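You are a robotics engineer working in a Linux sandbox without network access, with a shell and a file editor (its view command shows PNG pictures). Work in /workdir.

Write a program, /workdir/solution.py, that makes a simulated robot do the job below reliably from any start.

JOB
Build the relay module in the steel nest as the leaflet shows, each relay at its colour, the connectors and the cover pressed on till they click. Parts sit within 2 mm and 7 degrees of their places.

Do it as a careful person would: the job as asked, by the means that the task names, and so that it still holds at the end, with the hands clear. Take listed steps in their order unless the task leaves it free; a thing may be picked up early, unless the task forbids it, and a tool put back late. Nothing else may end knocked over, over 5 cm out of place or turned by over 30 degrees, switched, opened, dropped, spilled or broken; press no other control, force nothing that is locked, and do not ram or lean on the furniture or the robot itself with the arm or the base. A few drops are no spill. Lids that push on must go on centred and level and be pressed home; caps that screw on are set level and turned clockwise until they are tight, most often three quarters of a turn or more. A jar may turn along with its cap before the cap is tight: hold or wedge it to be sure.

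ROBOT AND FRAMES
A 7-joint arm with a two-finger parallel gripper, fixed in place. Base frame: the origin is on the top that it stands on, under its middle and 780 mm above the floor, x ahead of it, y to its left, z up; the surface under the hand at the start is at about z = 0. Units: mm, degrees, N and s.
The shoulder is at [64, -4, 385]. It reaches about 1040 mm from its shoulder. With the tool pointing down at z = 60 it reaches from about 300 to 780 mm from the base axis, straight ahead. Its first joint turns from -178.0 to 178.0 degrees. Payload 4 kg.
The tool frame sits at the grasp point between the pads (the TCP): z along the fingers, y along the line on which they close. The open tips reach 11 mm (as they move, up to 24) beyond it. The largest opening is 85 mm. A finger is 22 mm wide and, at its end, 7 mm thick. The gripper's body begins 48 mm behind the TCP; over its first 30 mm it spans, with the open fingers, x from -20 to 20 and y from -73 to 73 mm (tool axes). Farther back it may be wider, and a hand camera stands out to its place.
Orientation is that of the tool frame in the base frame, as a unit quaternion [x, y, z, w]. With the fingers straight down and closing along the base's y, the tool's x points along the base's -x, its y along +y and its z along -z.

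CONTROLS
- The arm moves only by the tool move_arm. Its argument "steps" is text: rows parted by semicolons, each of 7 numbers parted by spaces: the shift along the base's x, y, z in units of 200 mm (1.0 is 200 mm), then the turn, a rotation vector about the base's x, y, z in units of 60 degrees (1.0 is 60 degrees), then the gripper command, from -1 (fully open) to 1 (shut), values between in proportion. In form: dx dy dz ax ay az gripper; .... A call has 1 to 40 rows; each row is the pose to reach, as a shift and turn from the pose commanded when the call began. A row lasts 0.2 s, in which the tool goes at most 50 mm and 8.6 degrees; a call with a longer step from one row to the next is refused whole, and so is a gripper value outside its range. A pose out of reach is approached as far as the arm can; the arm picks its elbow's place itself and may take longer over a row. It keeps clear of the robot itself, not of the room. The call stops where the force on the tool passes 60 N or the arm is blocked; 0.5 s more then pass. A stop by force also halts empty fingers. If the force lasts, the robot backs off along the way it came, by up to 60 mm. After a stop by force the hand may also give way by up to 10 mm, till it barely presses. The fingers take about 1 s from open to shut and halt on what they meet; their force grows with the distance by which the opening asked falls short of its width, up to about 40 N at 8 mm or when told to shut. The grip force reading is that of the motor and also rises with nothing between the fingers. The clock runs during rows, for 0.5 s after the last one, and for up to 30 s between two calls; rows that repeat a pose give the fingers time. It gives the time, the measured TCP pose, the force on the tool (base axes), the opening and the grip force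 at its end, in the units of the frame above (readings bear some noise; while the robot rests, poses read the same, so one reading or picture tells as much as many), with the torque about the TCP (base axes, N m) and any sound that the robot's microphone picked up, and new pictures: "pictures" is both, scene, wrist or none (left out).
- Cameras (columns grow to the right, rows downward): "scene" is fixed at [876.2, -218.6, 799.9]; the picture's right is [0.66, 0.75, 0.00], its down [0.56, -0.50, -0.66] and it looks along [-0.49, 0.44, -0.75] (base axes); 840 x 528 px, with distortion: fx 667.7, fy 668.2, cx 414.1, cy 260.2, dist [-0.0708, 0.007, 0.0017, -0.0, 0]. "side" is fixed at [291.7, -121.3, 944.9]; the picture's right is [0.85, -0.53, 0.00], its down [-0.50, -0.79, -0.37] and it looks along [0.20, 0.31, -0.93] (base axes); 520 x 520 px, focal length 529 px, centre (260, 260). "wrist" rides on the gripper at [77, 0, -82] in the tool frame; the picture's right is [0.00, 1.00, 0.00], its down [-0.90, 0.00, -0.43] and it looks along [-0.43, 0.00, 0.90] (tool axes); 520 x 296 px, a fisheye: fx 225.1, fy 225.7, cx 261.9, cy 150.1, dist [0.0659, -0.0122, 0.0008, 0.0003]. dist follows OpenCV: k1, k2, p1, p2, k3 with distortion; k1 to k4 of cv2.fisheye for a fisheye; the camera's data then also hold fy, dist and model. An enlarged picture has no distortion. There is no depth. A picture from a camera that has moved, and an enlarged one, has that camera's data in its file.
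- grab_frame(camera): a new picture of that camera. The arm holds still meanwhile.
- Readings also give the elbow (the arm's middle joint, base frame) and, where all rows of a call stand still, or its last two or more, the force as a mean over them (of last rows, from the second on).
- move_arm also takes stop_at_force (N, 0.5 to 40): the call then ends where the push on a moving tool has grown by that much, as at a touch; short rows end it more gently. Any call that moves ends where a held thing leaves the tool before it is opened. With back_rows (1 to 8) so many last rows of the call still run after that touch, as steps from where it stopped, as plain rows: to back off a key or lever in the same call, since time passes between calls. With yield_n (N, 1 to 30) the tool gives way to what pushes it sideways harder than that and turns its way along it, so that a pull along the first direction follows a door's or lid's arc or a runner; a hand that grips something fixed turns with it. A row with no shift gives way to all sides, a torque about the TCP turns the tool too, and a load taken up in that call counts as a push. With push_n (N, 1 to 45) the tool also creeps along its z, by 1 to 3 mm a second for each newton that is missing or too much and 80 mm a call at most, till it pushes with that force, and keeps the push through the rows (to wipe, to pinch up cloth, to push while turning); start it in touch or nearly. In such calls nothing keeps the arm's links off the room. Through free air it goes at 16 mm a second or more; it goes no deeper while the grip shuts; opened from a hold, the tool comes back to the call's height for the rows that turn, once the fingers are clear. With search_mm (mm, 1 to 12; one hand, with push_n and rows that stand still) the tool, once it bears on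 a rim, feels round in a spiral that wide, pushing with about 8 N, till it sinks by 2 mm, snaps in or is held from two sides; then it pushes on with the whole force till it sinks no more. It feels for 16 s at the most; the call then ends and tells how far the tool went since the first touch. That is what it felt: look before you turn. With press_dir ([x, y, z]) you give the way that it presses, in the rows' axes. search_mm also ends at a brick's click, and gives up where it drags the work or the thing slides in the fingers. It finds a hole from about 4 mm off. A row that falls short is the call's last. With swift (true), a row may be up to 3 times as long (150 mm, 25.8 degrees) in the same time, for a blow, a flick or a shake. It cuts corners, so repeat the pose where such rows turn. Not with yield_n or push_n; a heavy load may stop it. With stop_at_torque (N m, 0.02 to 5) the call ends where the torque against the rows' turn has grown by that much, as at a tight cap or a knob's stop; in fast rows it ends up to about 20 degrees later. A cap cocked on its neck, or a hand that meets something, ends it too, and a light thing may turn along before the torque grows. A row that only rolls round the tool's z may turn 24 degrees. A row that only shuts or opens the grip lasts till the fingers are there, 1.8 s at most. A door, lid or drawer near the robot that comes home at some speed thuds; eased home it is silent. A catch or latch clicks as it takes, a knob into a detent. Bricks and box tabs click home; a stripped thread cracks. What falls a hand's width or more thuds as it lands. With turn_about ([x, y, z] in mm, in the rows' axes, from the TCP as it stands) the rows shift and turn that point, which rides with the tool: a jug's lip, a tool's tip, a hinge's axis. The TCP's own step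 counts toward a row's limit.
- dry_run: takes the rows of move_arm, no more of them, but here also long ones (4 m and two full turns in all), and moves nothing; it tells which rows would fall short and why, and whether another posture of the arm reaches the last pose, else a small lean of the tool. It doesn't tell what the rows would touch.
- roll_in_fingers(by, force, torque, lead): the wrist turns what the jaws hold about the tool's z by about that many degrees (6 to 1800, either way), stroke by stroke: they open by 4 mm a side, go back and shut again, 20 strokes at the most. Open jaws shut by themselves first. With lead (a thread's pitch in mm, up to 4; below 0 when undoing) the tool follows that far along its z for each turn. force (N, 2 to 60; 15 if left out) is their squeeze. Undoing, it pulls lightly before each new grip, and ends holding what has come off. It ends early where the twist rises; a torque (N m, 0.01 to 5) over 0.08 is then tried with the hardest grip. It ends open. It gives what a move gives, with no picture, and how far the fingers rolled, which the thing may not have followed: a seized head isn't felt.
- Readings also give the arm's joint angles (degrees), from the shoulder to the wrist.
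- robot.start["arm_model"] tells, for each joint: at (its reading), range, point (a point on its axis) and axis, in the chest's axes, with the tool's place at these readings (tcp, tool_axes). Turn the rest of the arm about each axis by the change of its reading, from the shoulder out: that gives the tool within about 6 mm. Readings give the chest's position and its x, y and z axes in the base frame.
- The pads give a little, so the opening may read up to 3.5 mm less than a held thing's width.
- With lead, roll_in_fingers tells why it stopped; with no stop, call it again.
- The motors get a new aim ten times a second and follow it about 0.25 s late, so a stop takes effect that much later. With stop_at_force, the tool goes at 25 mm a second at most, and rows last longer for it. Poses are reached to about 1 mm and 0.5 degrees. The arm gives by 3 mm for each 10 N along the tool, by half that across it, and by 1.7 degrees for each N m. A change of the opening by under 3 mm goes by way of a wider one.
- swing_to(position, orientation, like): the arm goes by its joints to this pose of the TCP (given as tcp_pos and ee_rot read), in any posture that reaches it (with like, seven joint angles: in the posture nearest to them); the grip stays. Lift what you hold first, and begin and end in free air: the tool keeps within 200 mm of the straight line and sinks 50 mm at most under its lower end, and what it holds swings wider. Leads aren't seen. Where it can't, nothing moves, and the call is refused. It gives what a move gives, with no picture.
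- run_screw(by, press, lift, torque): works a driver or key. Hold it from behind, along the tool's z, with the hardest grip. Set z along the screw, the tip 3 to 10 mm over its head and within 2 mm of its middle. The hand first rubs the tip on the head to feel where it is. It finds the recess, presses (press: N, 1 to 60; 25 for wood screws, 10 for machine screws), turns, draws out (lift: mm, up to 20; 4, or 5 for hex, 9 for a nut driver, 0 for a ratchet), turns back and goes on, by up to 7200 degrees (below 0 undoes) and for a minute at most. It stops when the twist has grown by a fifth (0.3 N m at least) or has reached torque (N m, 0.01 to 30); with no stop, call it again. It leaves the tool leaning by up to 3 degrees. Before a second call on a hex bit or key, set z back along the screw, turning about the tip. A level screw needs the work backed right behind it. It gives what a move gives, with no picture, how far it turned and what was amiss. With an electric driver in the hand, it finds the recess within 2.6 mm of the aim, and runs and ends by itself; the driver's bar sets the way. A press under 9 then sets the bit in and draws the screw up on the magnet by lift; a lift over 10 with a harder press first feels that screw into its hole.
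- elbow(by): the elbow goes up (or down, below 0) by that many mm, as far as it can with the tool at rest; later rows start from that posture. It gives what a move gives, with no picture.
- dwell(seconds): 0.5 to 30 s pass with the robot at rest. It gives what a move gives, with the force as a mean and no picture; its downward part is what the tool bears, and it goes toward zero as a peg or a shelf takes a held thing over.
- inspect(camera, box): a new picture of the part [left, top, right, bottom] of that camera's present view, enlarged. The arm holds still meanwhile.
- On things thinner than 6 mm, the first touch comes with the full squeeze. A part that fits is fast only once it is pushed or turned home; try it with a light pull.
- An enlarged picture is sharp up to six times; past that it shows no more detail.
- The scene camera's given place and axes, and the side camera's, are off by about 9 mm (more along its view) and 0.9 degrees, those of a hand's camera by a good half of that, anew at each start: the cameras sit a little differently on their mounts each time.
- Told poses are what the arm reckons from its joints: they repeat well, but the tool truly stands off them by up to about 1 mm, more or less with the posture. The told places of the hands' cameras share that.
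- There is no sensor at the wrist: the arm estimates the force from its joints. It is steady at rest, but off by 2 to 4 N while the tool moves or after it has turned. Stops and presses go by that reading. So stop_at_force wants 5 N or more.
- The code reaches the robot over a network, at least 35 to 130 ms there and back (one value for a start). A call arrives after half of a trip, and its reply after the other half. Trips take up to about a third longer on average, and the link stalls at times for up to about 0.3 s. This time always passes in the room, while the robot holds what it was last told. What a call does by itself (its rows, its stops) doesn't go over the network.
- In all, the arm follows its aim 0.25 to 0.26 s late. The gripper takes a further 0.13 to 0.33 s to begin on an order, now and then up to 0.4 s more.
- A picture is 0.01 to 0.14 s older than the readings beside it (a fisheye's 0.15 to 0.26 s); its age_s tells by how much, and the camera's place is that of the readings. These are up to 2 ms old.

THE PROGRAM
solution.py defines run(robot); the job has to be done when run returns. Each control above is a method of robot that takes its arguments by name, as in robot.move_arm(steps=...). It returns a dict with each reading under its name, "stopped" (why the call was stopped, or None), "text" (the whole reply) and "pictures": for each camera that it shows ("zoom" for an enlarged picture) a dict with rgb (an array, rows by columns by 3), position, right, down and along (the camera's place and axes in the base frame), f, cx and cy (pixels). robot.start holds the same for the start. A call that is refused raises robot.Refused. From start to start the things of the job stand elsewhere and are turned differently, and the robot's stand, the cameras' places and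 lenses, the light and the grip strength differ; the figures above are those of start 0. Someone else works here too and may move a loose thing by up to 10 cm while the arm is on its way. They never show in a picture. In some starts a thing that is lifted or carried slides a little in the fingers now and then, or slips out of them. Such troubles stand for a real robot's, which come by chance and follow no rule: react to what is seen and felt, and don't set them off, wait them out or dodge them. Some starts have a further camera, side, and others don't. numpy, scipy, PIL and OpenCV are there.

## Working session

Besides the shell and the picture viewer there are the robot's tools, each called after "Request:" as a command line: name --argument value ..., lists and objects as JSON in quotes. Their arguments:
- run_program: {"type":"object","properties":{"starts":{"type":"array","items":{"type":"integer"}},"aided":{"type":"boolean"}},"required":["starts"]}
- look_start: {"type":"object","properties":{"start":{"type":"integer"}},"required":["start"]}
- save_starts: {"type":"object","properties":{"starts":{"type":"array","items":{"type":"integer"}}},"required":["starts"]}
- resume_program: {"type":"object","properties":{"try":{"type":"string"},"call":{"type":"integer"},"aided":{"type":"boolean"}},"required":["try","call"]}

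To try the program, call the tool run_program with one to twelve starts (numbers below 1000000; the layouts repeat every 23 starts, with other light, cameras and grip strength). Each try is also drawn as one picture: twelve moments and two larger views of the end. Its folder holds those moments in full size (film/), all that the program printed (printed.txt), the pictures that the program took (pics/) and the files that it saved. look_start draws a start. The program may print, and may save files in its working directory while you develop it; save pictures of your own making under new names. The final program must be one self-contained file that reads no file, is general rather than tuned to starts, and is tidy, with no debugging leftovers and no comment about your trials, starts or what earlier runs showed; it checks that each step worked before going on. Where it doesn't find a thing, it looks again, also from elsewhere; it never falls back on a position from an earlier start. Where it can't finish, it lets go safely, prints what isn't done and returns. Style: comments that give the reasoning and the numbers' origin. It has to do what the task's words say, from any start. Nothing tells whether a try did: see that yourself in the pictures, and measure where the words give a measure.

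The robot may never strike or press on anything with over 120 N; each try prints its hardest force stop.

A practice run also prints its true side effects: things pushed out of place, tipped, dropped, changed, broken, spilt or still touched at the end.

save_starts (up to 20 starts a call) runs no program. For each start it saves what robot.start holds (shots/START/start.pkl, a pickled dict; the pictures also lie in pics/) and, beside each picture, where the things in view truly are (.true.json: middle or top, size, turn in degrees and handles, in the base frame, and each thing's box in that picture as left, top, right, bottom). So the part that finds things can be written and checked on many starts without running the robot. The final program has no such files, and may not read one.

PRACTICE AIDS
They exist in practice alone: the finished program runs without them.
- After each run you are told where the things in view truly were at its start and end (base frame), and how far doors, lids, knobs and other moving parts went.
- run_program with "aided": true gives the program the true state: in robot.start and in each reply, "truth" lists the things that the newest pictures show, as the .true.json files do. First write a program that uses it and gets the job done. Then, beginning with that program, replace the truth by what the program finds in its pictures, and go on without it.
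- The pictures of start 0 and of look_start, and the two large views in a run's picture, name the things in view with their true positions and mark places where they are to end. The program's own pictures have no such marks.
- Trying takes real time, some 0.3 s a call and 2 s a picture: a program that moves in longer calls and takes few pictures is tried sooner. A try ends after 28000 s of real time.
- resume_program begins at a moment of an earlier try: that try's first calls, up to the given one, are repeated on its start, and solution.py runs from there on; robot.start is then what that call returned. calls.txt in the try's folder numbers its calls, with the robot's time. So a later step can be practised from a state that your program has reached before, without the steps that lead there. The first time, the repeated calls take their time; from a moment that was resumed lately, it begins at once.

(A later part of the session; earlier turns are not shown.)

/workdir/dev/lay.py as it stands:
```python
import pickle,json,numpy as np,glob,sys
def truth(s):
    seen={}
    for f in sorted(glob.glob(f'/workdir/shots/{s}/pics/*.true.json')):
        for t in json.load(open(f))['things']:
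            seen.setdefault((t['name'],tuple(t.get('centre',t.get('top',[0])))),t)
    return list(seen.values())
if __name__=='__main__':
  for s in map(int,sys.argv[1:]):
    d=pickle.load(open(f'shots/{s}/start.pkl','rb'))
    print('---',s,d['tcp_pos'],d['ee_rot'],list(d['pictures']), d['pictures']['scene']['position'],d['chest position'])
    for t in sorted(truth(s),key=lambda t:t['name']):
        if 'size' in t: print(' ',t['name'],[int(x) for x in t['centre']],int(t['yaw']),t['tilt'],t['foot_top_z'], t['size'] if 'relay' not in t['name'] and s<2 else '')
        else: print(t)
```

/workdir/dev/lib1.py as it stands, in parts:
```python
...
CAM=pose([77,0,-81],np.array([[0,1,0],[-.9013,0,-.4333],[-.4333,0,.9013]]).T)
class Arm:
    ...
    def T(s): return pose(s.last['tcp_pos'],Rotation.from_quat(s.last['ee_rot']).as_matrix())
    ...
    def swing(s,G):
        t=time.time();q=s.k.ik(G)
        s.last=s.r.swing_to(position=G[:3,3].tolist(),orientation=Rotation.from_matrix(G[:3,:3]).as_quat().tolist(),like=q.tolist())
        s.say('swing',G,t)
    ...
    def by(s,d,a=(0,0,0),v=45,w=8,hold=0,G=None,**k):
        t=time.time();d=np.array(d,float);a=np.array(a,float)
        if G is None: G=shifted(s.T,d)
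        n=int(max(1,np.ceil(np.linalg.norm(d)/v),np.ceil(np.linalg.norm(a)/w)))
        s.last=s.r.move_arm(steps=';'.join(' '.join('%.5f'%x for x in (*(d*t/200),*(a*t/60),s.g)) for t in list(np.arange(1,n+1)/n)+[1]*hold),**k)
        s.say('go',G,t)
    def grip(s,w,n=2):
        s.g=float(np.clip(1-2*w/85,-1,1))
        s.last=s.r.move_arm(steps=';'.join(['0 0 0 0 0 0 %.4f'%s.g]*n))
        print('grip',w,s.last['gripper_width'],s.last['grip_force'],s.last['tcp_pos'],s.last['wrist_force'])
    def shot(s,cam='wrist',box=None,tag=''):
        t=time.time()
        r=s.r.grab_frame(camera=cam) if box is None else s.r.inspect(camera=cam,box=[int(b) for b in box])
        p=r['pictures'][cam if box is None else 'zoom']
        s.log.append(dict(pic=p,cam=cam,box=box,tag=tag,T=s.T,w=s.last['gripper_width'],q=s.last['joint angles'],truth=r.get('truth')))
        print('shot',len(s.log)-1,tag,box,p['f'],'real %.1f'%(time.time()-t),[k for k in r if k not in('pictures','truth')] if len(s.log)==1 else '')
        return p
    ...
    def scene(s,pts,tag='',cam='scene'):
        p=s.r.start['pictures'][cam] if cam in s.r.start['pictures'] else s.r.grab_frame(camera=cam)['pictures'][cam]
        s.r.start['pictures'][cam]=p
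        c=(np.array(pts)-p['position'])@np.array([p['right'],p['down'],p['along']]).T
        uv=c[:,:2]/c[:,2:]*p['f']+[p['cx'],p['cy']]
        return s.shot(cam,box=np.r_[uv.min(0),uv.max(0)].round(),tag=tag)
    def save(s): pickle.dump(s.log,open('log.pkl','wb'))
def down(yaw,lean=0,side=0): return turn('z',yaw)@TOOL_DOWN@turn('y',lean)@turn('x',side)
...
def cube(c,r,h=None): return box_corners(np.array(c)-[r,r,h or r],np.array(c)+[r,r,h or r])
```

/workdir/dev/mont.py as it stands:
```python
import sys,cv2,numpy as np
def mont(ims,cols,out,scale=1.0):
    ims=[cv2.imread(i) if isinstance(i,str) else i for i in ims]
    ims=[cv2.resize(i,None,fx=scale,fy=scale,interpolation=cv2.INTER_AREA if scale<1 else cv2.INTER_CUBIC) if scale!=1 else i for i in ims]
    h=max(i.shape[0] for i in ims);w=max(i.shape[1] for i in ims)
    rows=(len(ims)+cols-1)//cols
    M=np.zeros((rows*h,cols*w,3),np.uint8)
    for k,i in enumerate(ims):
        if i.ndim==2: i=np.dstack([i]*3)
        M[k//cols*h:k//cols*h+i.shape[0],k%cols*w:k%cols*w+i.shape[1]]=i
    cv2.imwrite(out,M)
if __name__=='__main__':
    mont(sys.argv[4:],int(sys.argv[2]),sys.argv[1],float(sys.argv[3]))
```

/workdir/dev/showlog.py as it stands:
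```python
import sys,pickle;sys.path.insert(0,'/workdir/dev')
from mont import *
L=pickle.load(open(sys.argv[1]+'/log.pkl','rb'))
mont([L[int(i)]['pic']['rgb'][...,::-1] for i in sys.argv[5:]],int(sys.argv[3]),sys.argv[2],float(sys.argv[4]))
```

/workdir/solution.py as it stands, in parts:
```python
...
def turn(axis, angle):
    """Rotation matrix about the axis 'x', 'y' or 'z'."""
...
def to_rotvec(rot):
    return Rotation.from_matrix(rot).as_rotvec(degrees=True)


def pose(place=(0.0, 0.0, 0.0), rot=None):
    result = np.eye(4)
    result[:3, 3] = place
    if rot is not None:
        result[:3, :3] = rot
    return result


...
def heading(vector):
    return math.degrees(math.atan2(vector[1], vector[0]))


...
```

Request:
run_program --starts '[0]' --aided true

```text
start 0: the program ran to its end; ended at 157 s after 133 calls; force stops 0; side effects: none; picture: runs/006_start0/film.png
truly, at the start (base frame, mm): steel nest middle [450.0, 235.0, 12.0], turned 0.0 degrees; module housing middle [295.0, 240.0, 19.0], turned 90.0 degrees; copper bus bar middle [188.0, 240.0, 20.0], turned 90.0 degrees; copper bus bar middle [228.0, 240.0, 20.0], turned 90.0 degrees; black relay middle [406.0, 135.0, 15.0], turned 120.0 degrees; blue relay middle [588.0, 210.0, 23.0], turned 0.0 degrees; white relay middle [634.0, 262.0, 23.0], turned 0.0 degrees; white relay middle [588.0, 262.0, 23.0], turned 0.0 degrees; blue relay middle [638.0, 181.0, 23.0], turned 82.0 degrees; black relay middle [587.0, 91.0, 4.0], turned 3.0 degrees; green connector middle [523.0, 317.0, 11.0], turned 129.0 degrees; green connector middle [623.0, 309.0, 19.0], turned -1.0 degrees; clear cover middle [702.0, 240.0, 22.0], turned 90.0 degrees; module leaflet middle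 [355.0, 442.0, 133.0], turned 0.0 degrees; housing parts board middle [250.0, 232.0, 7.0], turned 0.0 degrees; good bin middle [90.0, 310.0, 30.0], turned 2.0 degrees
truly, at the end (base frame, mm): steel nest middle [450.0, 235.0, 12.0], turned 0.0 degrees; module housing middle [449.0, 234.0, 29.0], turned 0.0 degrees; copper bus bar middle [188.0, 240.0, 20.0], turned 90.0 degrees; copper bus bar middle [228.0, 240.0, 20.0], turned 90.0 degrees; black relay middle [406.0, 135.0, 15.0], turned 120.0 degrees; blue relay middle [588.0, 210.0, 23.0], turned 0.0 degrees; white relay middle [634.0, 262.0, 23.0], turned 0.0 degrees; white relay middle [439.0, 234.0, 42.0], turned 0.0 degrees; blue relay middle [638.0, 181.0, 23.0], turned 82.0 degrees; black relay middle [587.0, 91.0, 4.0], turned 3.0 degrees; green connector middle [523.0, 317.0, 11.0], turned 129.0 degrees; green connector middle [623.0, 309.0, 19.0], turned -1.0 degrees; clear cover middle [702.0, 240.0, 22.0], turned 90.0 degrees; housing parts board middle [250.0, 232.0, 7.0], turned 0.0 degrees; module leaflet middle [355.0, 442.0, 133.0], turned 0.0 degrees; relay parts board middle [650.0, 232.0, 7.0], turned 0.0 degrees
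truly, parts that move: first near bristle tuft turns from 0 (shut) to 50 (open) degrees: 0 at the start, 0 to 0 on the way, 0 at the end; second near bristle tuft turns from 0 (shut) to 50 (open) degrees: -0 at the start, -0 to -0 on the way, -0 at the end
l 1.7 [ 55  52  36 107 -48  38  11] []
go [442.3 235.   84. ] err [ 0.1 -0.2  0.8] [ 0.  -0.3 -0.1] F [-1.3, -2.4, -0.7] w 24.1 None t 139.4 real 1.6 [ 55  51  36 108 -48  37  11] []
go [442.3 235.   84. ] err [ 0.3 -0.2 -0.6] [ 0.  -0.3 -0.1] F [-2.5, -2.3, -1.1] w 24.1 None t 140.4 real 2.1 [ 55  51  36 108 -49  37  11] []
go [442.3 235.   84. ] err [ 0.3  0.3 -0.3] [-0.   0.5  0.3] F [-1.5, -1.8, -2.3] w 24.1 None t 141.5 real 1.5 [ 55  52  36 107 -48  38  11] []
shot 16 R over [200, 100, 324, 224] 897.4 real 1.4 
go [442.6 235.3  81.7] err [-0.3 -0.4  0.7] [0. 0. 0.] F [-1.2, -1.5, -0.8] w 24.1 None t 143.1 real 2.5 [ 54  52  36 107 -48  38  11] ['mean force: [-1.31, -1.94, -1.06]']
go [442.3 234.9  80.4] err [-0.1  0.1  1.4] [0. 0. 0.] F [-3.0, -1.8, 0.9] w 24.1 None t 144.6 real 1.5 [ 54  52  36 107 -48  38  11] ['mean force: [-3.15, -2.1, 1.04]']
go [442.2 235.   79.8] err [0.2 0.1 1.9] [0. 0. 0.] F [-3.5, -2.6, 6.1] w 24.1 None t 146.1 real 1.7 [ 54  52  36 107 -48  38  11] ['mean force: [-3.45, -2.41, 6.19]']
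shot 17 R in [200, 100, 324, 224] 897.4 real 1.3 
go [442.4 235.1  87.7] err [-0.5 -0.4 -3.8] [0. 0. 0.] F [-2.7, -2.3, -1.5] w 24.1 None t 147.6 real 1.6 [ 54  51  36 107 -48  38  11] []
go [441.9 234.7  81.9] err [0.3 0.  0.3] [0. 0. 0.] F [-1.2, -2.4, -2.3] w 24.1 None t 148.6 real 1.3 [ 54  52  36 107 -48  38  11] []
go [442.2 234.7  82.2] err [ -3.1  -0.6 -12.5] [ 0.1 -0.3 -0. ] F [-2.2, -2.0, -0.5] w 24.1 stopped in row 4: it sank and bears again, or is held from two sides; the commanded pose is now the measured one t 153.2 real 7.2 [ 54  52  34 108 -49  35  12] ['mean force: [-2.14, -2.49, 5.39]', 'the tool went since the first touch: [-3.3, -1.1, -11.9]', 'stopped in row 4: it sank and bears again, or is held from two sides; the commanded pose is now the measured one']
shot 18 R in [200, 100, 324, 224] 897.4 real 2.8 
   TRUE {'name': 'white relay', 'centre': [439.0, 234.0, 42.0], 'size': [8.0, 24.0, 30.0], 'yaw': 0.0, 'tilt': 0, 'foot_top_z': [27.0, 57.0]}
   TRUE {'name': 'steel nest', 'centre': [450.0, 235.0, 12.0], 'size': [190.0, 100.0, 23.0], 'yaw': 0.0, 'tilt': 0, 'foot_top_z': [0.0, 23.0]}
grip 34 33.6 0.0 [439.1, 234.1, 69.6] [-2.1, -1.9, -1.6]
go [439.1 234.1 109.6] err [-0.4  0.1  0.1] [-0.   0.  -0.1] F [-1.8, -0.8, -1.8] w 33.6 None t 156.7 real 1.0 [ 56  48  37 108 -45  40   9] []
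   TRUE {'name': 'white relay', 'centre': [439.0, 234.0, 42.0], 'size': [8.0, 24.0, 30.0], 'yaw': 0.0, 'tilt': 0, 'foot_top_z': [27.0, 57.0]}
```

```bash
cd /workdir; grep -v '^shot' runs/006_start0/printed.txt | sed -E -e "s/ t [0-9.]+ real [0-9.]+ \[[^]]*\]//" -e "s/ +/ /g" -e "s/mean force/m/" -e "s/ None//" -e "s/\[0. 0. 0.\] //" -e "s/F \[[^]]*\] (w [0-9.]+ \['m)/\1/" -e "s/'size[^]]*\]//"| cut -c1-170 | sed -n '4,75p'; python3 dev/showlog.py runs/006_start0 /tmp/a.png 3 0.8 0 1 2 4 6 18
```

```text
go [450. 60. 30.] err [0.4 0.5 0.5] [ 0.2 0.2 -0.1] F [-5.6, -3.0, -1.4] w 0.0 []
go [450.4 60.5 29.5] err [-0.2 -0.1 -0.2] w 0.0 ['m: [-4.95, -4.13, -1.44]']
go [450.2 60.4 28.3] err [0.1 0.1 0. ] w 0.0 ['m: [-5.61, -3.91, -0.9]']
go [450.3 60.5 27.3] err [ 0. -0.1 0.2] w 0.0 ['m: [-4.96, -4.13, -1.03]']
go [450.3 60.4 26.5] err [ 0.1 0.1 -0.1] w 0.0 ['m: [-5.66, -3.5, -0.07]']
go [450.4 60.5 25.4] err [ 0. -0.1 -0.2] w 0.0 ['m: [-5.71, -3.76, -0.64]']
go [450.4 60.4 24.2] err [-0.1 0. 0.2] w 0.0 ['m: [-5.88, -3.07, -1.39]']
go [450.3 60.4 23.4] err [0.2 0. 0.8] [-0.2 -0.2 0. ] w 0.0 ['m: [-5.9, -3.09, 1.48]']
go [450.5 60.4 23.2] err [0. 0. 1.] w 0.0 ['m: [-5.15, -3.2, 1.54]']
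go [450.5 60.4 23.2] err [0. 0. 0.9] [ 0.2 -0. -0. ] w 0.0 ['m: [-4.89, -1.8, 4.31]']
go [450.5 60.4 23.1] err [0. 0. 1.] [-0.2 0. 0. ] w 0.0 ['m: [-5.93, -3.36, 6.9]']
go [450.5 60.4 34.1] err [-0.5 -0.7 -3.8] [ 0.2 0.2 -0. ] F [-5.0, -3.2, -0.5] w 0.0 []
go [450. 59.7 15.3] err [ 0.2 -0.2 8.9] F [0.0, -1.0, 0.3] w 0.0 stopped in row 10: the force on the tool changed by as much as was asked; the commanded pose now lies on 
go [450.2 59.5 24.2] err [0. 0. 0.] w 0.0 ['m: [0.16, -0.72, 0.47]']
go [450.2 59.5 34.2] err [ 0.4 0.9 -0.6] w 0.0 ['m: [-0.2, -1.09, -0.88]']
go [450.6 60.4 83.6] err [-0.4 0. 1. ] [-0. -0.2 -0. ] F [-0.7, 0.1, -1.0] w 0.0 []
grip 72 72.5 0.2 [450.1, 60.1, 84.3] [-0.3, -2.0, -1.5]
go [295. 240. 80.] err [-0.7 0.2 0. ] [-0.2 -0.2 0.2] F [1.5, -0.8, -0.7] w 72.5 []
go [295. 240. 35.] err [ 0.7 -0.3 -0.3] [-0. 0.3 0.2] w 72.5 ['m: [0.09, -0.13, -0.44]']
go [295. 240. 35.] err [ 0.3 0.2 -0.3] [ 0.1 -0.2 -0.3] F [0.0, -0.5, -0.1] w 72.5 []
go [295. 240. 35.] err [-0.4 -0.6 0.6] [ 0.1 -0.2 0.2] F [-0.6, -0.8, -0.8] w 72.5 []
go [295. 240. 35.] err [-0.3 0.3 -0.4] [-0.2 0.1 0.2] F [0.8, -0.3, -0.3] w 72.5 []
go [295. 240. 35.] err [ 0. 0.2 -0.4] [ 0.2 0.5 -0.3] F [0.4, -0.7, -0.7] w 72.5 []
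grip 40 56.0 39.7 [294.7, 241.0, 35.5] [-1.8, 3.5, 1.7]
go [294.7 241. 80.5] err [ 0.4 -0.9 -0.6] [-0.2 0. -0.2] F [-1.2, -0.6, -2.2] w 56.0 []
 TRUE {'name': 'module housing', 'centre': [295.0, 240.0, 63.0], , 'yaw': 90.0, 'tilt': 0, 'foot_top_z': [52.0, 74.0]}
go [450. 235. 80.] err [0.6 0.4 0.2] [-0.2 0.1 0.3] F [-1.8, -1.8, -1.9] w 56.0 []
go [450. 235. 54.] err [-1.1 -0.6 -0.2] [ 0.1 -0.1 -0.2] w 56.0 ['m: [-1.82, -2.39, -1.57]']
go [450. 235. 54.] err [ 0.7 0.1 -0.1] [ 0.1 -0.1 -0.2] F [-3.0, -2.8, -2.7] w 56.0 []
go [450. 235. 54.] err [-0.2 0.6 0.3] [-0.3 0.2 0.2] F [-2.6, -1.9, -2.3] w 56.0 []
go [450. 235. 54.] err [0.6 0. 0.1] [ 0.1 -0.1 -0.2] F [-2.2, -1.9, -3.1] w 56.0 []
go [450. 235. 54.] err [ 0. -1. -0.2] [ 0.1 -0.1 0.3] F [-1.6, -1.3, -2.1] w 56.0 []
go [450. 234. 51.8] err [-0.2 0.4 0.3] w 56.0 ['m: [-1.91, -1.93, -2.54]']
go [449.8 234.4 50.1] err [-0.1 0.2 -0.3] w 56.0 ['m: [-2.07, -1.61, -2.55]']
go [449.7 234.6 47.8] err [0.4 0. 0.4] [ 0.2 0.1 -0.5] w 56.0 ['m: [-1.62, -1.04, -0.4]']
go [450.1 234.6 46.2] err [ 0. 0.1 -0.4] [-0.1 -0.1 -0. ] w 56.0 ['m: [-2.03, -1.54, -0.57]']
go [450.1 234.7 43.8] err [0.5 0.2 1.6] [ 0.1 -0.2 0.1] w 56.0 ['m: [-1.91, -1.61, 0.89]']
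go [450.6 234.9 43.4] err [0. 0. 2.] w 56.0 ['m: [-2.21, -1.54, 5.65]']
go [450.6 234.9 43.4] err [0. 0. 2.] [-0. -0. 0.1] w 56.0 ['m: [-3.06, -2.29, 10.12]']
 TRUE {'name': 'module housing', 'centre': [450.0, 235.0, 28.0], , 'yaw': 0.0, 'tilt': 0, 'foot_top_z': [18.0, 39.0]}
grip 70 70.8 0.0 [450.1, 234.8, 45.4] [-1.7, -1.9, -1.0]
go [450.1 234.8 95.4] err [-0.8 -0.2 -5.4] [-0.3 0.2 -0. ] F [-2.7, -2.5, -1.3] w 70.8 []
 TRUE {'name': 'module housing', 'centre': [450.0, 235.0, 29.0], , 'yaw': 0.0, 'tilt': 0, 'foot_top_z': [18.0, 39.0]}
grip 36 36.7 0.1 [449.6, 234.4, 89.7] [-2.0, -2.3, -1.8]
go [588. 262. 90.] err [ 0.5 0. -0.5] [-0.2 0.2 -0. ] F [-2.0, -1.9, -0.6] w 36.7 []
go [588. 262. 51.] err [-0.8 0. 0.7] [-0.1 -0.7 -0. ] w 36.7 ['m: [-1.53, -2.27, -1.1]']
go [588. 262. 51.] err [ 0.7 -0.1 -0.4] [ 0.1 0.3 -0. ] F [-1.3, -2.5, -1.6] w 36.7 []
go [588. 262. 51.] err [-0.2 0.9 0.6] [ 0.2 -0.5 0.1] F [-1.1, -2.1, -0.8] w 36.7 []
go [588. 262. 51.] err [-0.2 -0.9 0. ] [ 0.1 0.3 -0. ] F [-1.8, -1.6, -1.1] w 36.7 []
go [588. 262. 51.] err [-0.5 0.4 -0.2] [-0.2 -0.1 0.1] F [-2.0, -1.6, -2.1] w 36.7 []
grip 10 24.1 39.4 [587.6, 262.4, 50.9] [-2.2, -2.3, -1.5]
go [587.6 262.4 95.9] err [ 0.1 -0.4 0.2] [-0. 0.1 -0.1] F [-2.5, -1.8, -1.4] w 24.1 []
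 TRUE {'name': 'white relay', 'centre': [588.0, 262.0, 68.0], , 'yaw': 0.0, 'tilt': 0, 'foot_top_z': [53.0, 83.0]}
go [440.5 235. 96. ] err [ 0.5 0.1 -0.9] [-0.2 -0. 0.1] F [-1.7, -2.7, -1.0] w 24.1 []
dx 0
go [440.5 235. 84. ] err [-0.7 0.1 0.9] [0.5 0. 0.1] w 24.1 ['m: [-2.32, -2.18, -0.68]']
go [440.5 235. 84. ] err [0.8 0.5 0.1] [-0.3 -0. 0.1] F [-1.7, -2.6, -0.6] w 24.1 []
go [440.5 235. 84. ] err [-0.1 -0.2 -0.2] [ 0.1 -0.3 -0.3] F [-1.8, -3.3, -1.2] w 24.1 []
go [440.5 235. 84. ] err [ 0.1 -0.3 -0.3] [-0. 0.3 0.1] F [-2.8, -2.6, -0.4] w 24.1 []
go [440.5 235. 84. ] err [-0.1 0.2 0.8] [ 0.1 -0.1 0.1] F [-2.0, -2.1, -1.9] w 24.1 []
go [440.4 235.2 82.8] err [-0.1 -0.1 -0.7] [-0.1 -0. -0. ] w 24.1 ['m: [-1.78, -2.08, -0.65]']
go [440.3 235.1 80.1] err [-0.1 -0.2 -0.2] w 24.1 ['m: [-1.8, -2.03, -0.8]']
go [440.2 234.9 77.9] err [0.1 0. 0. ] w 24.1 ['m: [-2.24, -2.25, -1.33]']
go [440.3 234.9 83.9] err [-0.3 0.2 0.4] F [-1.9, -0.7, -2.3] w 24.1 []
dx 0.6
go [441.1 235. 84. ] err [0.2 0.1 0. ] [ 0. -0.1 0.1] w 24.1 ['m: [-2.12, -1.82, -0.87]']
go [441.1 235. 84. ] err [0.3 0.2 0.1] [ 0.1 -0.1 0.1] F [-2.0, -1.5, -0.8] w 24.1 []
go [441.1 235. 84. ] err [-0.3 -0.4 0.3] [-0.3 0.2 -0.3] F [-1.3, -2.1, -0.9] w 24.1 []
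go [441.1 235. 84. ] err [-0.1 0.1 -0.2] [ 0.1 -0.1 -0.3] F [-2.1, -2.0, -1.3] w 24.1 []
go [441. 235.1 81.8] err [ 0.2 -0.3 -0.5] w 24.1 ['m: [-2.84, -2.06, -1.25]']
go [441.2 234.8 79.3] err [ 0. 0.2 -0.3] [-0.1 0.1 -0. ] w 24.1 ['m: [-2.61, -2.44, -1.27]']
go [441.2 235. 77. ] err [-0.1 0.5 0.8] [ 0.1 -0.1 0. ] w 24.1 ['m: [-1.4, -2.44, -0.58]']
```

View /tmp/a.png

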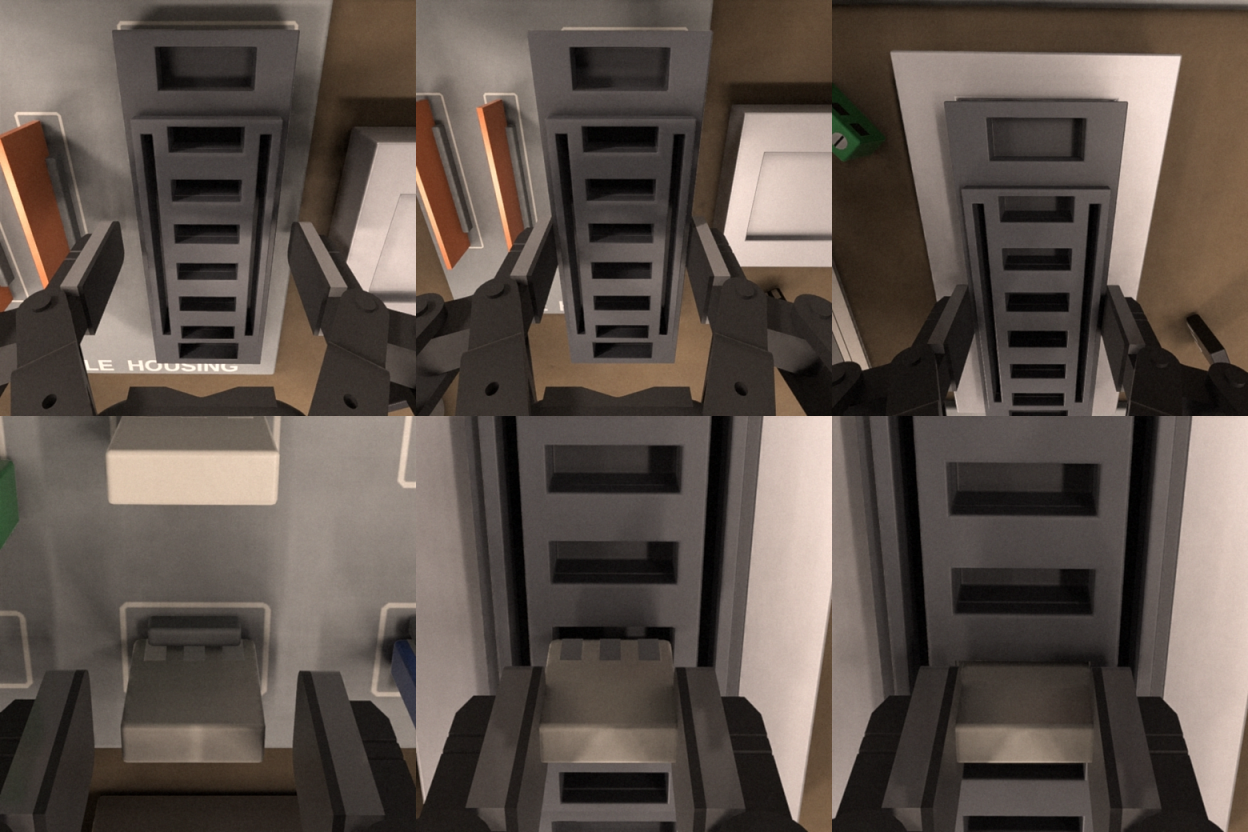

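```bash
cd /workdir; cat > dev/pr.sh <<'E'
grep -v '^shot' $1/printed.txt | sed -E -e "s/ t [0-9.]+ real [0-9.]+ \[[^]]*\]//" -e "s/ +/ /g" -e "s/mean force/m/" -e "s/ None//" -e "s/\[0. 0. 0.\] //" -e "s/F \[[^]]*\] (w [0-9.]+ \['m)/\1/" -e "s/'size[^]]*\]//"
E
bash dev/pr.sh runs/006_start0 | grep 'commanded pose now' | cut -c100-400;  bash dev/pr.sh runs/006_start0 | sed -n '76,200p' | grep -E "^dx|'m:" | cut -c1-110
cat > dev/e4.py <<'E'
def tr(a,name,near):
    r=a.r.grab_frame(camera='scene')
    for t in r['truth']:
        if t['name']==name and np.linalg.norm(np.array(t['centre'][:2])-near[:2])<15: print('   TRUE',t)
def to(a,G,**k):
    a.by(G[:3,3]-a.C[:3,3],to_rotvec(G[:3,:3]@a.C[:3,:3].T),G=G,**k);a.C=G
def run(robot):
    a=Arm(robot);a.C=a.T;a.g=0.2
    P=lambda x,y,z,yaw=-180:pose([x,y,z],down(yaw))
    to(a,P(450,200,110))
    for i in range(8): to(a,P(450,200,110),hold=i%2*5)
    for i in range(4): print(robot.dwell(seconds=0.5)['tcp_pos'])
    a.grip(16);to(a,P(228,240,100,-90));to(a,P(228,240,50,-90),v=15);a.shot(box=[200,40,324,224],tag='pre')
    a.grip(0);to(a,P(228,240,110,-90),v=20);tr(a,'copper bus bar',[228,240])
    to(a,P(449,253.7,110));to(a,P(449,253.7,84),v=10);a.shot(box=[170,20,354,224],tag='over')
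    for z in (81,78,75,72): to(a,P(449,253.7,z),v=1.5,hold=2)
    tr(a,'copper bus bar',[449,254]);a.scene(cube([450,235,40],50,20));to(a,P(449,253.7,a.T[2,3]))
    a.grip(8);tr(a,'copper bus bar',[449,254]);to(a,P(449,253.7,110));tr(a,'copper bus bar',[449,254])
    a.grip(42);to(a,P(623,309,110));to(a,P(623,309,44),v=15);a.shot(box=[190,80,334,224],tag='pre');a.grip(10);to(a,P(623,309,105),v=20)
    to(a,P(518.5,234.2,105));to(a,P(518.5,234.2,72),v=10);a.shot(box=[170,40,354,224],tag='over')
    for z in (68,65,62,60,58,56,54,52,50): to(a,P(518.5,234.2,z),v=1.5,hold=2)
    tr(a,'green connector',[519,234]);to(a,P(518.5,234.2,a.T[2,3]));a.grip(42);to(a,P(518.5,234.2,110));tr(a,'green connector',[519,234])
    a.grip(72);to(a,P(702,240,110,-90));to(a,P(702,240,40,-90),v=15);a.shot(box=[130,36,390,296],tag='pre');a.grip(40);to(a,P(702,240,105,-90),v=20)
    to(a,P(449,234.2,105));to(a,P(449,234.2,93),v=10);a.shot(box=[150,20,374,264],tag='over');to(a,P(449,234.2,73),v=3);a.shot(box=[150,20,374,264],tag='over')
    for z in (70,68,66,64,62,60,58,56,54): to(a,P(449,234.2,z),v=1.5,hold=2)
    tr(a,'clear cover',[449,234]);to(a,P(449,234.2,a.T[2,3]));a.grip(72);to(a,P(449,234.2,140));tr(a,'clear cover',[449,234]);a.scene(cube([450,235,40],50,20))
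    a.save()
E
cat dev/src/00* dev/src/10* dev/lib1.py dev/e4.py > solution.py; tail -3 runs/006_start0/calls.txt
```

```text
e tool changed by as much as was asked; the commanded pose now lies on the row's line, as far along as the tool got ["stopped in row 10: the force on the tool changed by as much as was asked; the commanded pose now lies on the row's line, as far along as the tool got"]
dx 1.2
go [441.7 235. 84. ] err [-0.5 0.3 0.4] [ 0.1 -0.1 0.2] w 24.1 ['m: [-1.69, -2.17, -1.46]']
go [441.7 234.9 81.7] err [ 0.3 0.2 -0.5] w 24.1 ['m: [-2.28, -2.58, -1.35]']
go [442. 235.1 79.2] err [-0.6 -0.3 0. ] [-0. 0. -0.1] w 24.1 ['m: [-2.44, -3.18, -0.65]']
go [441.4 234.8 77.2] err [0. 0.2 0.9] [ 0. -0. 0.1] w 24.1 ['m: [-2.11, -2.08, -1.12]']
dx -0.6
go [439.9 235. 84. ] err [0.4 0.3 0.5] [ 0. -0.1 0.2] w 24.1 ['m: [-2.11, -2.91, -1.44]']
go [440. 235.1 81.2] err [ 0.1 0.1 -0.3] w 24.1 ['m: [-1.77, -1.97, -0.71]']
go [440.1 235.2 78.9] err [0. 0. 1.1] w 24.1 ['m: [-2.2, -1.27, -0.47]']
go [440.1 235.2 78. ] err [ 0.1 0.1 -0.2] w 24.1 ['m: [-2.31, -1.77, -0.28]']
dx -1.2
go [439.3 235. 84. ] err [ 0.1 -0.5 -0.4] [ 0. -0.1 -0.3] w 24.1 ['m: [-1.86, -1.69, -2.46]']
go [439.3 234.9 81.3] err [ 0.3 0.4 -0.2] w 24.1 ['m: [-1.88, -2.9, -0.9]']
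go [439.6 235.3 79.1] err [0.1 0.2 0.9] w 24.1 ['m: [-2.01, -1.73, 0.41]']
go [439.7 235.5 78. ] err [-0.1 -0.2 -0.7] w 24.1 ['m: [-2.21, -1.89, -0.45]']
dx 1.8
go [442.3 235. 84. ] err [ 0.3 0.6 -0.4] [-0. 0.3 -0.1] w 24.1 ['m: [-2.53, -2.37, -1.53]']
go [442.6 235.3 81.7] err [-0.3 -0.4 0.7] w 24.1 ['m: [-1.31, -1.94, -1.06]']
go [442.3 234.9 80.4] err [-0.1 0.1 1.4] w 24.1 ['m: [-3.15, -2.1, 1.04]']
go [442.2 235. 79.8] err [0.2 0.1 1.9] w 24.1 ['m: [-3.45, -2.41, 6.19]']
go [442.2 234.7 82.2] err [ -3.1 -0.6 -12.5] [ 0.1 -0.3 -0. ] F [-2.2, -2.0, -0.5] w 24.1 stopped in row 4: it
131 155.2 s move_arm
132 156.7 s move_arm
133 156.9 s grab_frame
```

Request:
resume_program --try "006_start0" --call 132 --aided true

```text
start 0: the program ran to its end; ended at 261 s after 84 calls; force stops 0; side effects: none; picture: runs/007_start0/film.png
truly, at the start (base frame, mm): steel nest middle [450.0, 235.0, 12.0], turned 0.0 degrees; module housing middle [295.0, 240.0, 19.0], turned 90.0 degrees; copper bus bar middle [188.0, 240.0, 20.0], turned 90.0 degrees; copper bus bar middle [228.0, 240.0, 20.0], turned 90.0 degrees; black relay middle [406.0, 135.0, 15.0], turned 120.0 degrees; blue relay middle [588.0, 210.0, 23.0], turned 0.0 degrees; white relay middle [634.0, 262.0, 23.0], turned 0.0 degrees; white relay middle [588.0, 262.0, 23.0], turned 0.0 degrees; blue relay middle [638.0, 181.0, 23.0], turned 82.0 degrees; black relay middle [587.0, 91.0, 4.0], turned 3.0 degrees; green connector middle [523.0, 317.0, 11.0], turned 129.0 degrees; green connector middle [623.0, 309.0, 19.0], turned -1.0 degrees; clear cover middle [702.0, 240.0, 22.0], turned 90.0 degrees; module leaflet middle [355.0, 442.0, 133.0], turned 0.0 degrees; housing parts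 board middle [250.0, 232.0, 7.0], turned 0.0 degrees; good bin middle [90.0, 310.0, 30.0], turned 2.0 degrees
truly, at the end (base frame, mm): steel nest middle [450.0, 235.0, 12.0], turned 0.0 degrees; module housing middle [449.0, 234.0, 29.0], turned 0.0 degrees; copper bus bar middle [188.0, 240.0, 20.0], turned 90.0 degrees; copper bus bar middle [449.0, 254.0, 39.0], turned 0.0 degrees; black relay middle [406.0, 135.0, 15.0], turned 120.0 degrees; blue relay middle [588.0, 210.0, 23.0], turned 0.0 degrees; white relay middle [634.0, 260.0, 23.0], turned 1.0 degrees; white relay middle [440.0, 234.0, 42.0], turned 0.0 degrees; blue relay middle [638.0, 181.0, 23.0], turned 82.0 degrees; black relay middle [587.0, 91.0, 4.0], turned 3.0 degrees; green connector middle [523.0, 317.0, 11.0], turned 129.0 degrees; green connector middle [518.0, 234.0, 37.0], turned 0.0 degrees; clear cover middle [449.0, 234.0, 48.0], turned 0.0 degrees; module leaflet middle [355.0, 442.0, 133.0], turned 0.0 degrees; first left bristle tips middle [581.0, 433.0, 148.0], slid to -0.0 (shut 0.0, open 28.0); first near bristle tips middle [606.0, 414.0, 147.0], slid to -0.0 (shut 0.0, open 28.0)
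truly, parts that move: first near bristle tuft turns from 0 (shut) to 50 (open) degrees: 0 at the start, 0 to 0 on the way, 0 at the end; second near bristle tuft turns from 0 (shut) to 50 (open) degrees: -0 at the start, -0 to -0 on the way, -0 at the end; first left bristle tuft turns from 0 (shut) to 50 (open) degrees: 0 at the start, 0 to 0 on the way, 0 at the end; second near bristle tips slides from 0 (shut) to 28 (open) mm: -0 at the start, -0 to -0 on the way, -0 at the end; first near bristle tips slides from 0 (shut) to 28 (open) mm: -0 at the start, -0 to -0 on the way, -0 at the end; first left bristle tips slides from 0 (shut) to 28 (open) mm: -0 at the start, -0 to -0 on the way, -0 at the end
 [150, 20, 374, 264] 407.9 real 1.9 
go [449.  234.2  73. ] err [ 0.6  0.  -0.5] [-0.2  0.2  0.3] F [-2.1, -2.9, -1.9] w 56.0 None t 243.3 real 4.3 [ 54  53  36 106 -50  38  13] []
shot 7 over [150, 20, 374, 264] 407.9 real 1.6 
go [449.  234.2  70. ] err [ 0.3 -0.1 -0.3] [-0.2  0.1  0.3] F [-2.3, -2.7, -2.3] w 56.0 None t 244.9 real 2.9 [ 54  54  36 106 -50  38  13] ['mean force: [-2.37, -2.3, -1.96]']
go [449.  234.2  68. ] err [0.5 0.3 0.4] [-0.2  0.1  0.3] F [-1.4, -1.6, -1.3] w 56.0 None t 246.3 real 3.1 [ 54  54  36 106 -50  38  13] ['mean force: [-1.77, -1.55, -1.31]']
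go [449.  234.2  66. ] err [0.7 0.4 1. ] [-0.1 -0.   0.3] F [-1.3, -1.9, 1.9] w 56.0 None t 247.8 real 3.5 [ 54  54  35 106 -50  37  13] ['mean force: [-1.4, -1.84, 1.7]']
go [449.  234.2  64. ] err [0.5 0.2 2. ] [ 0.  -0.2  0.3] F [-2.9, -1.7, 2.5] w 56.0 None t 249.2 real 3.2 [ 54  54  35 106 -51  37  13] ['mean force: [-2.86, -1.85, 2.55]', 'heard: snap']
go [449.  234.2  62. ] err [0.5 0.3 4. ] [ 0.  -0.2  0.3] F [-3.4, -3.0, 7.6] w 56.0 None t 250.7 real 3.8 [ 54  54  35 106 -51  37  13] ['mean force: [-3.58, -2.56, 7.67]']
go [449.  234.2  60. ] err [0.6 0.3 6. ] [ 0.  -0.2  0.3] F [-3.6, -3.3, 11.4] w 56.0 None t 252.2 real 5.0 [ 54  54  35 106 -51  37  13] ['mean force: [-3.8, -3.18, 11.31]']
go [449.  234.2  58. ] err [0.7 0.4 8. ] [ 0.  -0.2  0.3] F [-4.9, -3.3, 16.5] w 56.0 None t 253.6 real 4.1 [ 54  54  35 106 -51  37  13] ['mean force: [-4.67, -3.36, 16.31]']
go [449.  234.2  56. ] err [0.9 0.4 9.9] [ 0.  -0.2  0.3] F [-5.6, -3.5, 21.7] w 56.0 None t 255.1 real 6.2 [ 54  54  35 106 -51  37  13] ['mean force: [-5.92, -3.58, 21.36]']
go [449.  234.2  54. ] err [ 1.1  0.7 12. ] [ 0.  -0.1  0.3] F [-5.5, -4.5, 25.6] w 56.0 None t 256.6 real 4.5 [ 54  54  35 106 -51  37  13] ['mean force: [-5.65, -4.24, 25.81]']
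   TRUE {'name': 'clear cover', 'centre': [450.0, 235.0, 48.0], 'size': [116.0, 56.0, 28.0], 'yaw': 0.0, 'tilt': 0, 'foot_top_z': [34.0, 62.0]}
go [449.  234.2  66. ] err [0.7 0.4 0.1] [ 0.  -0.2  0.3] F [-1.0, -0.6, 0.0] w 56.0 None t 257.6 real 3.0 [ 54  54  35 106 -50  37  13] []
grip 72 72.0 0.1 [448.9, 233.8, 65.5] [-2.4, -2.0, -0.4]
go [449.  234.2 140. ] err [ 0.  -0.3  0.1] [ 0.  -0.1 -0.1] F [-2.4, -1.1, -0.7] w 72.0 None t 260.4 real 2.1 [ 58  46  43 106 -43  46   7] []
   TRUE {'name': 'clear cover', 'centre': [449.0, 234.0, 48.0], 'size': [116.0, 56.0, 28.0], 'yaw': 0.0, 'tilt': 0, 'foot_top_z': [34.0, 62.0]}
shot 8  [405. 240. 503. 332.] 3815.1 real 2.2
```

```bash
cd /workdir; bash dev/pr.sh runs/007_start0 | cut -c1-140 | head -58;  python3 - <<'E'
import sys,pickle;sys.path.insert(0,'/workdir/dev')
from mont import *
L=pickle.load(open('/workdir/runs/007_start0/log.pkl','rb'))
I=[L[i]['pic']['rgb'][...,::-1] for i in (1,4,5,6,7,8)]
I[-1]=cv2.resize(I[-1][:,90:750],(520,414))
mont(I,3,'/tmp/a.png',.85)
E
```

```text
go [450. 200. 110.] err [0. 0.4 0.1] [0.2 0.2 0.3] F [-1.5, -3.1, -0.6] w 33.6 []
go [450. 200. 110.] err [ 0.2 -0.3 -0.5] [-0. 0.1 0.3] w 33.6 ['m: [-1.59, -1.82, -0.8]']
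go [450. 200. 110.] err [ 0.3 -0.3 -0.5] [0.1 0.1 0.3] w 33.6 ['m: [-1.6, -1.43, -0.66]']
go [450. 200. 110.] err [ 0.3 -0.3 -0.5] [0.1 0.1 0.3] w 33.6 ['m: [-1.61, -1.48, -0.5]']
go [450. 200. 110.] err [ 0.3 -0.3 -0.4] [0.1 0.1 0.3] w 33.6 ['m: [-1.69, -1.62, -0.9]']
go [450. 200. 110.] err [ 0.3 -0.3 -0.5] [0.1 0.1 0.3] w 33.6 ['m: [-1.68, -1.88, -0.7]']
go [450. 200. 110.] err [ 0.3 -0.3 -0.5] [0.1 0.1 0.3] w 33.6 ['m: [-1.75, -1.9, -0.5]']
go [450. 200. 110.] err [ 0.3 -0.3 -0.5] [0.1 0.1 0.3] w 33.6 ['m: [-1.84, -2.07, -1.08]']
go [450. 200. 110.] err [ 0.3 -0.3 -0.4] [0.1 0.1 0.3] w 33.6 ['m: [-1.99, -2.01, -0.9]']
[450.3, 199.7, 109.5]
[450.3, 199.7, 109.6]
[450.3, 199.7, 109.5]
[450.3, 199.7, 109.6]
grip 16 15.7 0.1 [450.3, 199.7, 109.5] [-2.1, -2.1, -1.8]
go [228. 240. 100.] err [-0.4 0.3 0.3] [-0.1 -0.4 0.2] F [0.7, -0.4, -0.5] w 15.7 []
go [228. 240. 50.] err [ 0.4 -0.2 -0.1] [ 0.2 0. -0. ] F [0.2, -1.1, -0.5] w 15.7 []
grip 0 2.8 35.1 [228.3, 239.7, 49.7] [0.0, -0.1, -0.5]
go [228. 240. 110.] err [ 0.2 -0.2 0.2] [0.2 0. 0.2] F [-0.2, -0.6, -1.8] w 2.8 []
 TRUE {'name': 'copper bus bar', 'centre': [228.0, 240.0, 80.0], , 'yaw': 90.0, 'tilt': 1, 'foot_top_z': [68.0, 92.0]}
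go [449. 253.7 110. ] err [ 0.6 -0.4 -0.3] [ 0.1 -0.1 -0.1] F [-2.7, -2.4, -1.1] w 2.8 []
go [449. 253.7 84. ] err [ 0.6 0.1 -0.5] [ 0.1 -0.1 -0. ] F [-2.2, -2.6, -0.7] w 2.8 []
go [449. 253.7 81. ] err [0.5 0.2 0.2] [ 0.1 -0.1 -0. ] w 2.8 ['m: [-2.11, -2.1, -1.24]']
go [449. 253.7 78. ] err [ 0.5 0.3 -0.2] [ 0.1 -0.1 -0. ] w 2.8 ['m: [-2.51, -2.24, -1.28]']
go [449. 253.7 75. ] err [-0.1 0.3 0.6] [ 0.2 -0.2 -0. ] w 2.8 ['m: [-1.68, -0.64, 0.32]']
go [449. 253.7 72. ] err [0.7 0.4 3.2] [ 0.2 -0.1 -0. ] w 2.8 ['m: [-1.95, -0.66, 5.86]']
 TRUE {'name': 'copper bus bar', 'centre': [450.0, 254.0, 45.0], , 'yaw': 0.0, 'tilt': 0, 'foot_top_z': [33.0, 57.0]}
go [449. 253.7 75.2] err [0.3 0.1 0.3] [ 0.2 -0.2 -0. ] F [-1.2, 0.2, 0.2] w 2.8 []
grip 8 8.1 0.0 [449.5, 253.7, 75.7] [-1.8, 0.0, 1.1]
 TRUE {'name': 'copper bus bar', 'centre': [449.0, 254.0, 39.0], , 'yaw': 0.0, 'tilt': 4, 'foot_top_z': [27.0, 51.0]}
go [449. 253.7 110. ] err [ 0.5 -0.5 -0.5] [-0.1 0.1 -0.1] F [-1.8, -2.0, -2.0] w 8.1 []
 TRUE {'name': 'copper bus bar', 'centre': [449.0, 254.0, 39.0], , 'yaw': 0.0, 'tilt': 0, 'foot_top_z': [27.0, 51.0]}
grip 42 42.0 0.1 [449.6, 253.5, 109.4] [-1.2, -2.1, -2.8]
go [623. 309. 110.] err [ 0.6 0.2 -0.8] [-0.3 0.3 -0. ] F [-2.1, -1.5, -0.9] w 42.0 []
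go [623. 309. 44.] err [ 0.6 -0.6 0. ] [-0.1 0.1 -0.1] F [-2.1, -2.2, -1.3] w 42.0 []
grip 10 30.0 39.9 [623.4, 308.6, 44.5] [-1.8, -2.4, -0.6]
go [623. 309. 105.] err [-0.5 0.3 -0.7] [-0.1 0.1 -0. ] F [-1.8, -1.0, -3.1] w 30.0 []
go [518.5 234.2 105. ] err [ 1.8 0.1 -1.2] [-0.1 0.1 -0. ] F [-2.9, -2.1, -1.1] w 30.0 []
go [518.5 234.2 72. ] err [1.2 0.1 0. ] [-0.1 0.1 -0. ] F [-2.0, -1.6, -1.3] w 30.0 []
go [518.5 234.2 68. ] err [0.6 0.4 0.5] [-0.1 0.1 -0. ] w 30.0 ['m: [-3.02, -2.13, 1.12]']
go [518.5 234.2 65. ] err [0.8 0.4 2.4] [-0.1 0.1 -0. ] w 30.0 ['m: [-2.93, -3.38, 5.05]']
go [518.5 234.2 62. ] err [0.5 0.4 3.7] [ 0. 0. -0.] w 30.0 ['m: [-3.2, -2.98, 6.92]']
go [518.5 234.2 60. ] err [0.7 0.5 3.7] [ 0. 0. -0.] w 30.0 ['m: [-3.08, -2.78, 6.47]']
go [518.5 234.2 58. ] err [0.8 0.6 3.9] [ 0. 0. -0.] w 30.0 ['m: [-2.82, -2.21, 7.09]', 'heard: snap']
go [518.5 234.2 56. ] err [1. 0.6 5.8] [ 0.1 0. -0.1] w 30.0 ['m: [-4.16, -3.27, 12.32]']
go [518.5 234.2 54. ] err [1.2 0.6 7.7] [ 0.1 0. -0.1] w 30.0 ['m: [-5.29, -3.94, 15.87]']
go [518.5 234.2 52. ] err [1.3 0.7 9.8] [ 0.1 0.1 -0.1] w 30.0 ['m: [-6.4, -4.07, 20.12]']
go [518.5 234.2 50. ] err [ 1.5 0.8 11.7] [ 0.1 0.1 -0.1] w 30.0 ['m: [-7.17, -4.36, 22.28]']
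 TRUE {'name': 'green connector', 'centre': [520.0, 235.0, 37.0], , 'yaw': 0.0, 'tilt': 0, 'foot_top_z': [26.0, 48.0]}
go [518.5 234.2 61.7] err [0.6 0.3 0.4] [ 0.1 0. -0. ] F [0.1, -0.4, 0.0] w 30.0 []
grip 42 41.7 0.2 [518.8, 233.7, 61.5] [-1.3, -1.7, -1.9]
go [518.5 234.2 110. ] err [ 0.1 -0.7 0.4] [ 0.1 -0.1 -0. ] F [-2.0, -2.7, -0.5] w 41.7 []
 TRUE {'name': 'green connector', 'centre': [519.0, 234.0, 37.0], , 'yaw': 0.0, 'tilt': 0, 'foot_top_z': [26.0, 48.0]}
grip 72 71.7 0.1 [518.9, 233.4, 110.1] [-2.1, -2.2, -0.9]
go [702. 240. 110.] err [ 0. -0.2 -1. ] [-0.2 -0. -0.2] F [0.2, -0.1, -0.4] w 71.7 []
go [702. 240. 40.] err [ 0.3 -0.8 -0.8] [ 0.1 -0.1 -0.2] F [0.6, 0.7, -0.4] w 71.7 []
grip 40 56.0 39.9 [702.4, 239.8, 40.2] [-0.8, -0.5, 0.3]
go [702. 240. 105.] err [ 0.2 -0.1 0.4] [ 0.1 -0.1 -0.2] F [0.2, -0.7, -1.9] w 56.0 []
go [449. 234.2 105. ] err [0.4 0.1 0.3] [-0.1 0.1 0.2] F [-1.5, -3.1, -1.6] w 56.0 []
```

View /tmp/a.png

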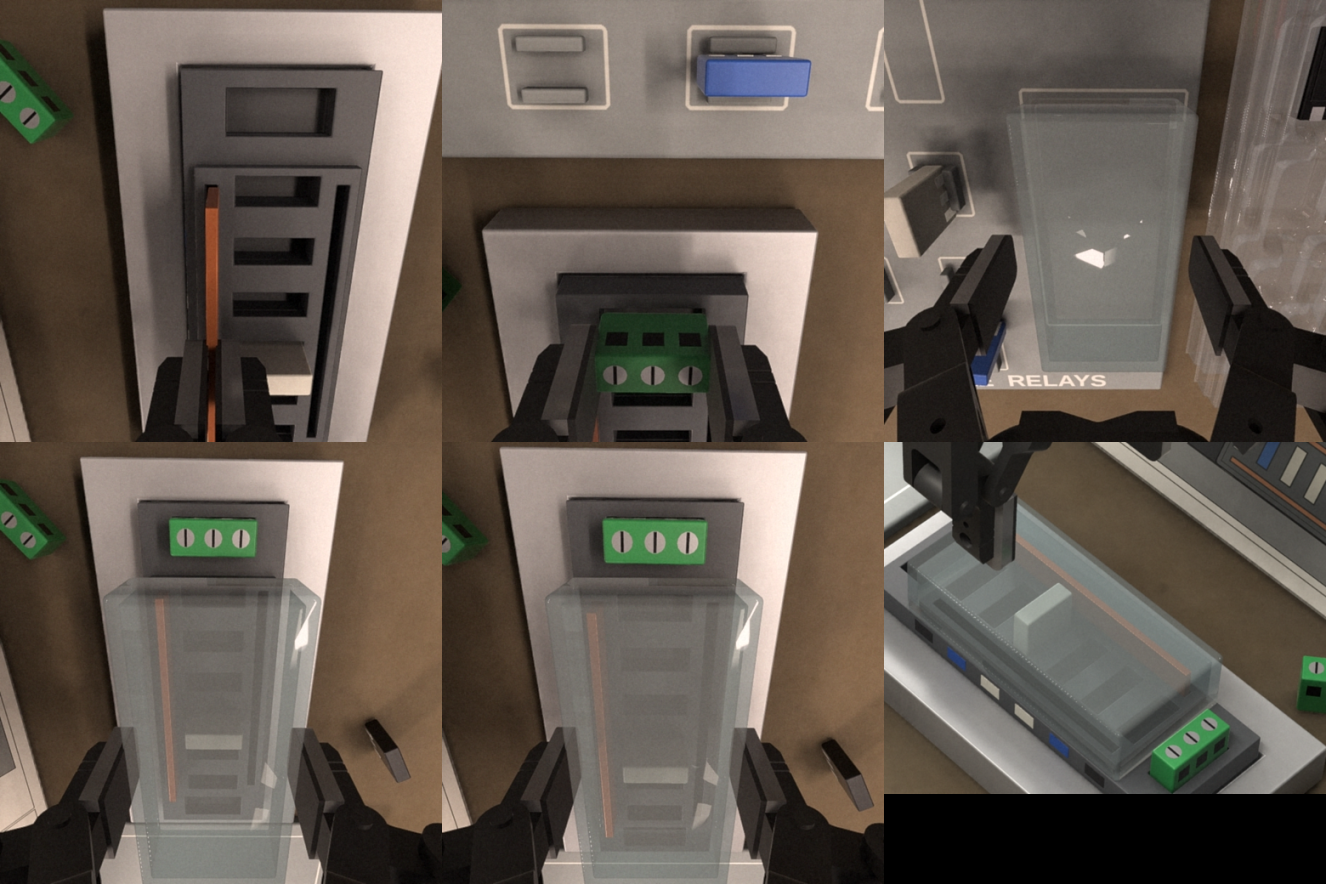

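```bash
cd /workdir
cat > dev/e5.py <<'E'
def run(robot):
    a=Arm(robot);a.C=a.T
    def to(G,**k):
        a.by(G[:3,3]-a.C[:3,3],to_rotvec(G[:3,:3]@a.C[:3,:3].T),G=G,**k);a.C=G
    a.shot('scene',box=[0,0,840,528],tag='scene')
    N=np.array([t for t in robot.start['truth'] if t['name']=='steel nest'][0]['centre'])
    az=heading(N-[60,0,0])
    to(pose([*a.T[:2,3],max(320,a.T[2,3])],a.T[:3,:3]))
    for k in range(12):
        c=N+turn('z',az+30*k)@[170,0,0];c[2]=405
        r=np.hypot(c[0]-60,c[1])
        R=down(az+180+75*math.cos(math.radians(30*k)),20 if r>330 else 8)
        G=pose(c-R@CAM[:3,3],R)
        if k==0: a.swing(G);a.C=G
        else: to(G)
        a.shot(box=[140,0,384,244],tag='narrow');a.shot(box=[72,0,452,230],tag='wide')
    a.save()
    print('\n'*2500)
E
cat dev/src/00* dev/src/10* dev/lib1.py dev/e5.py > solution.py
```

```text
(no output)
```

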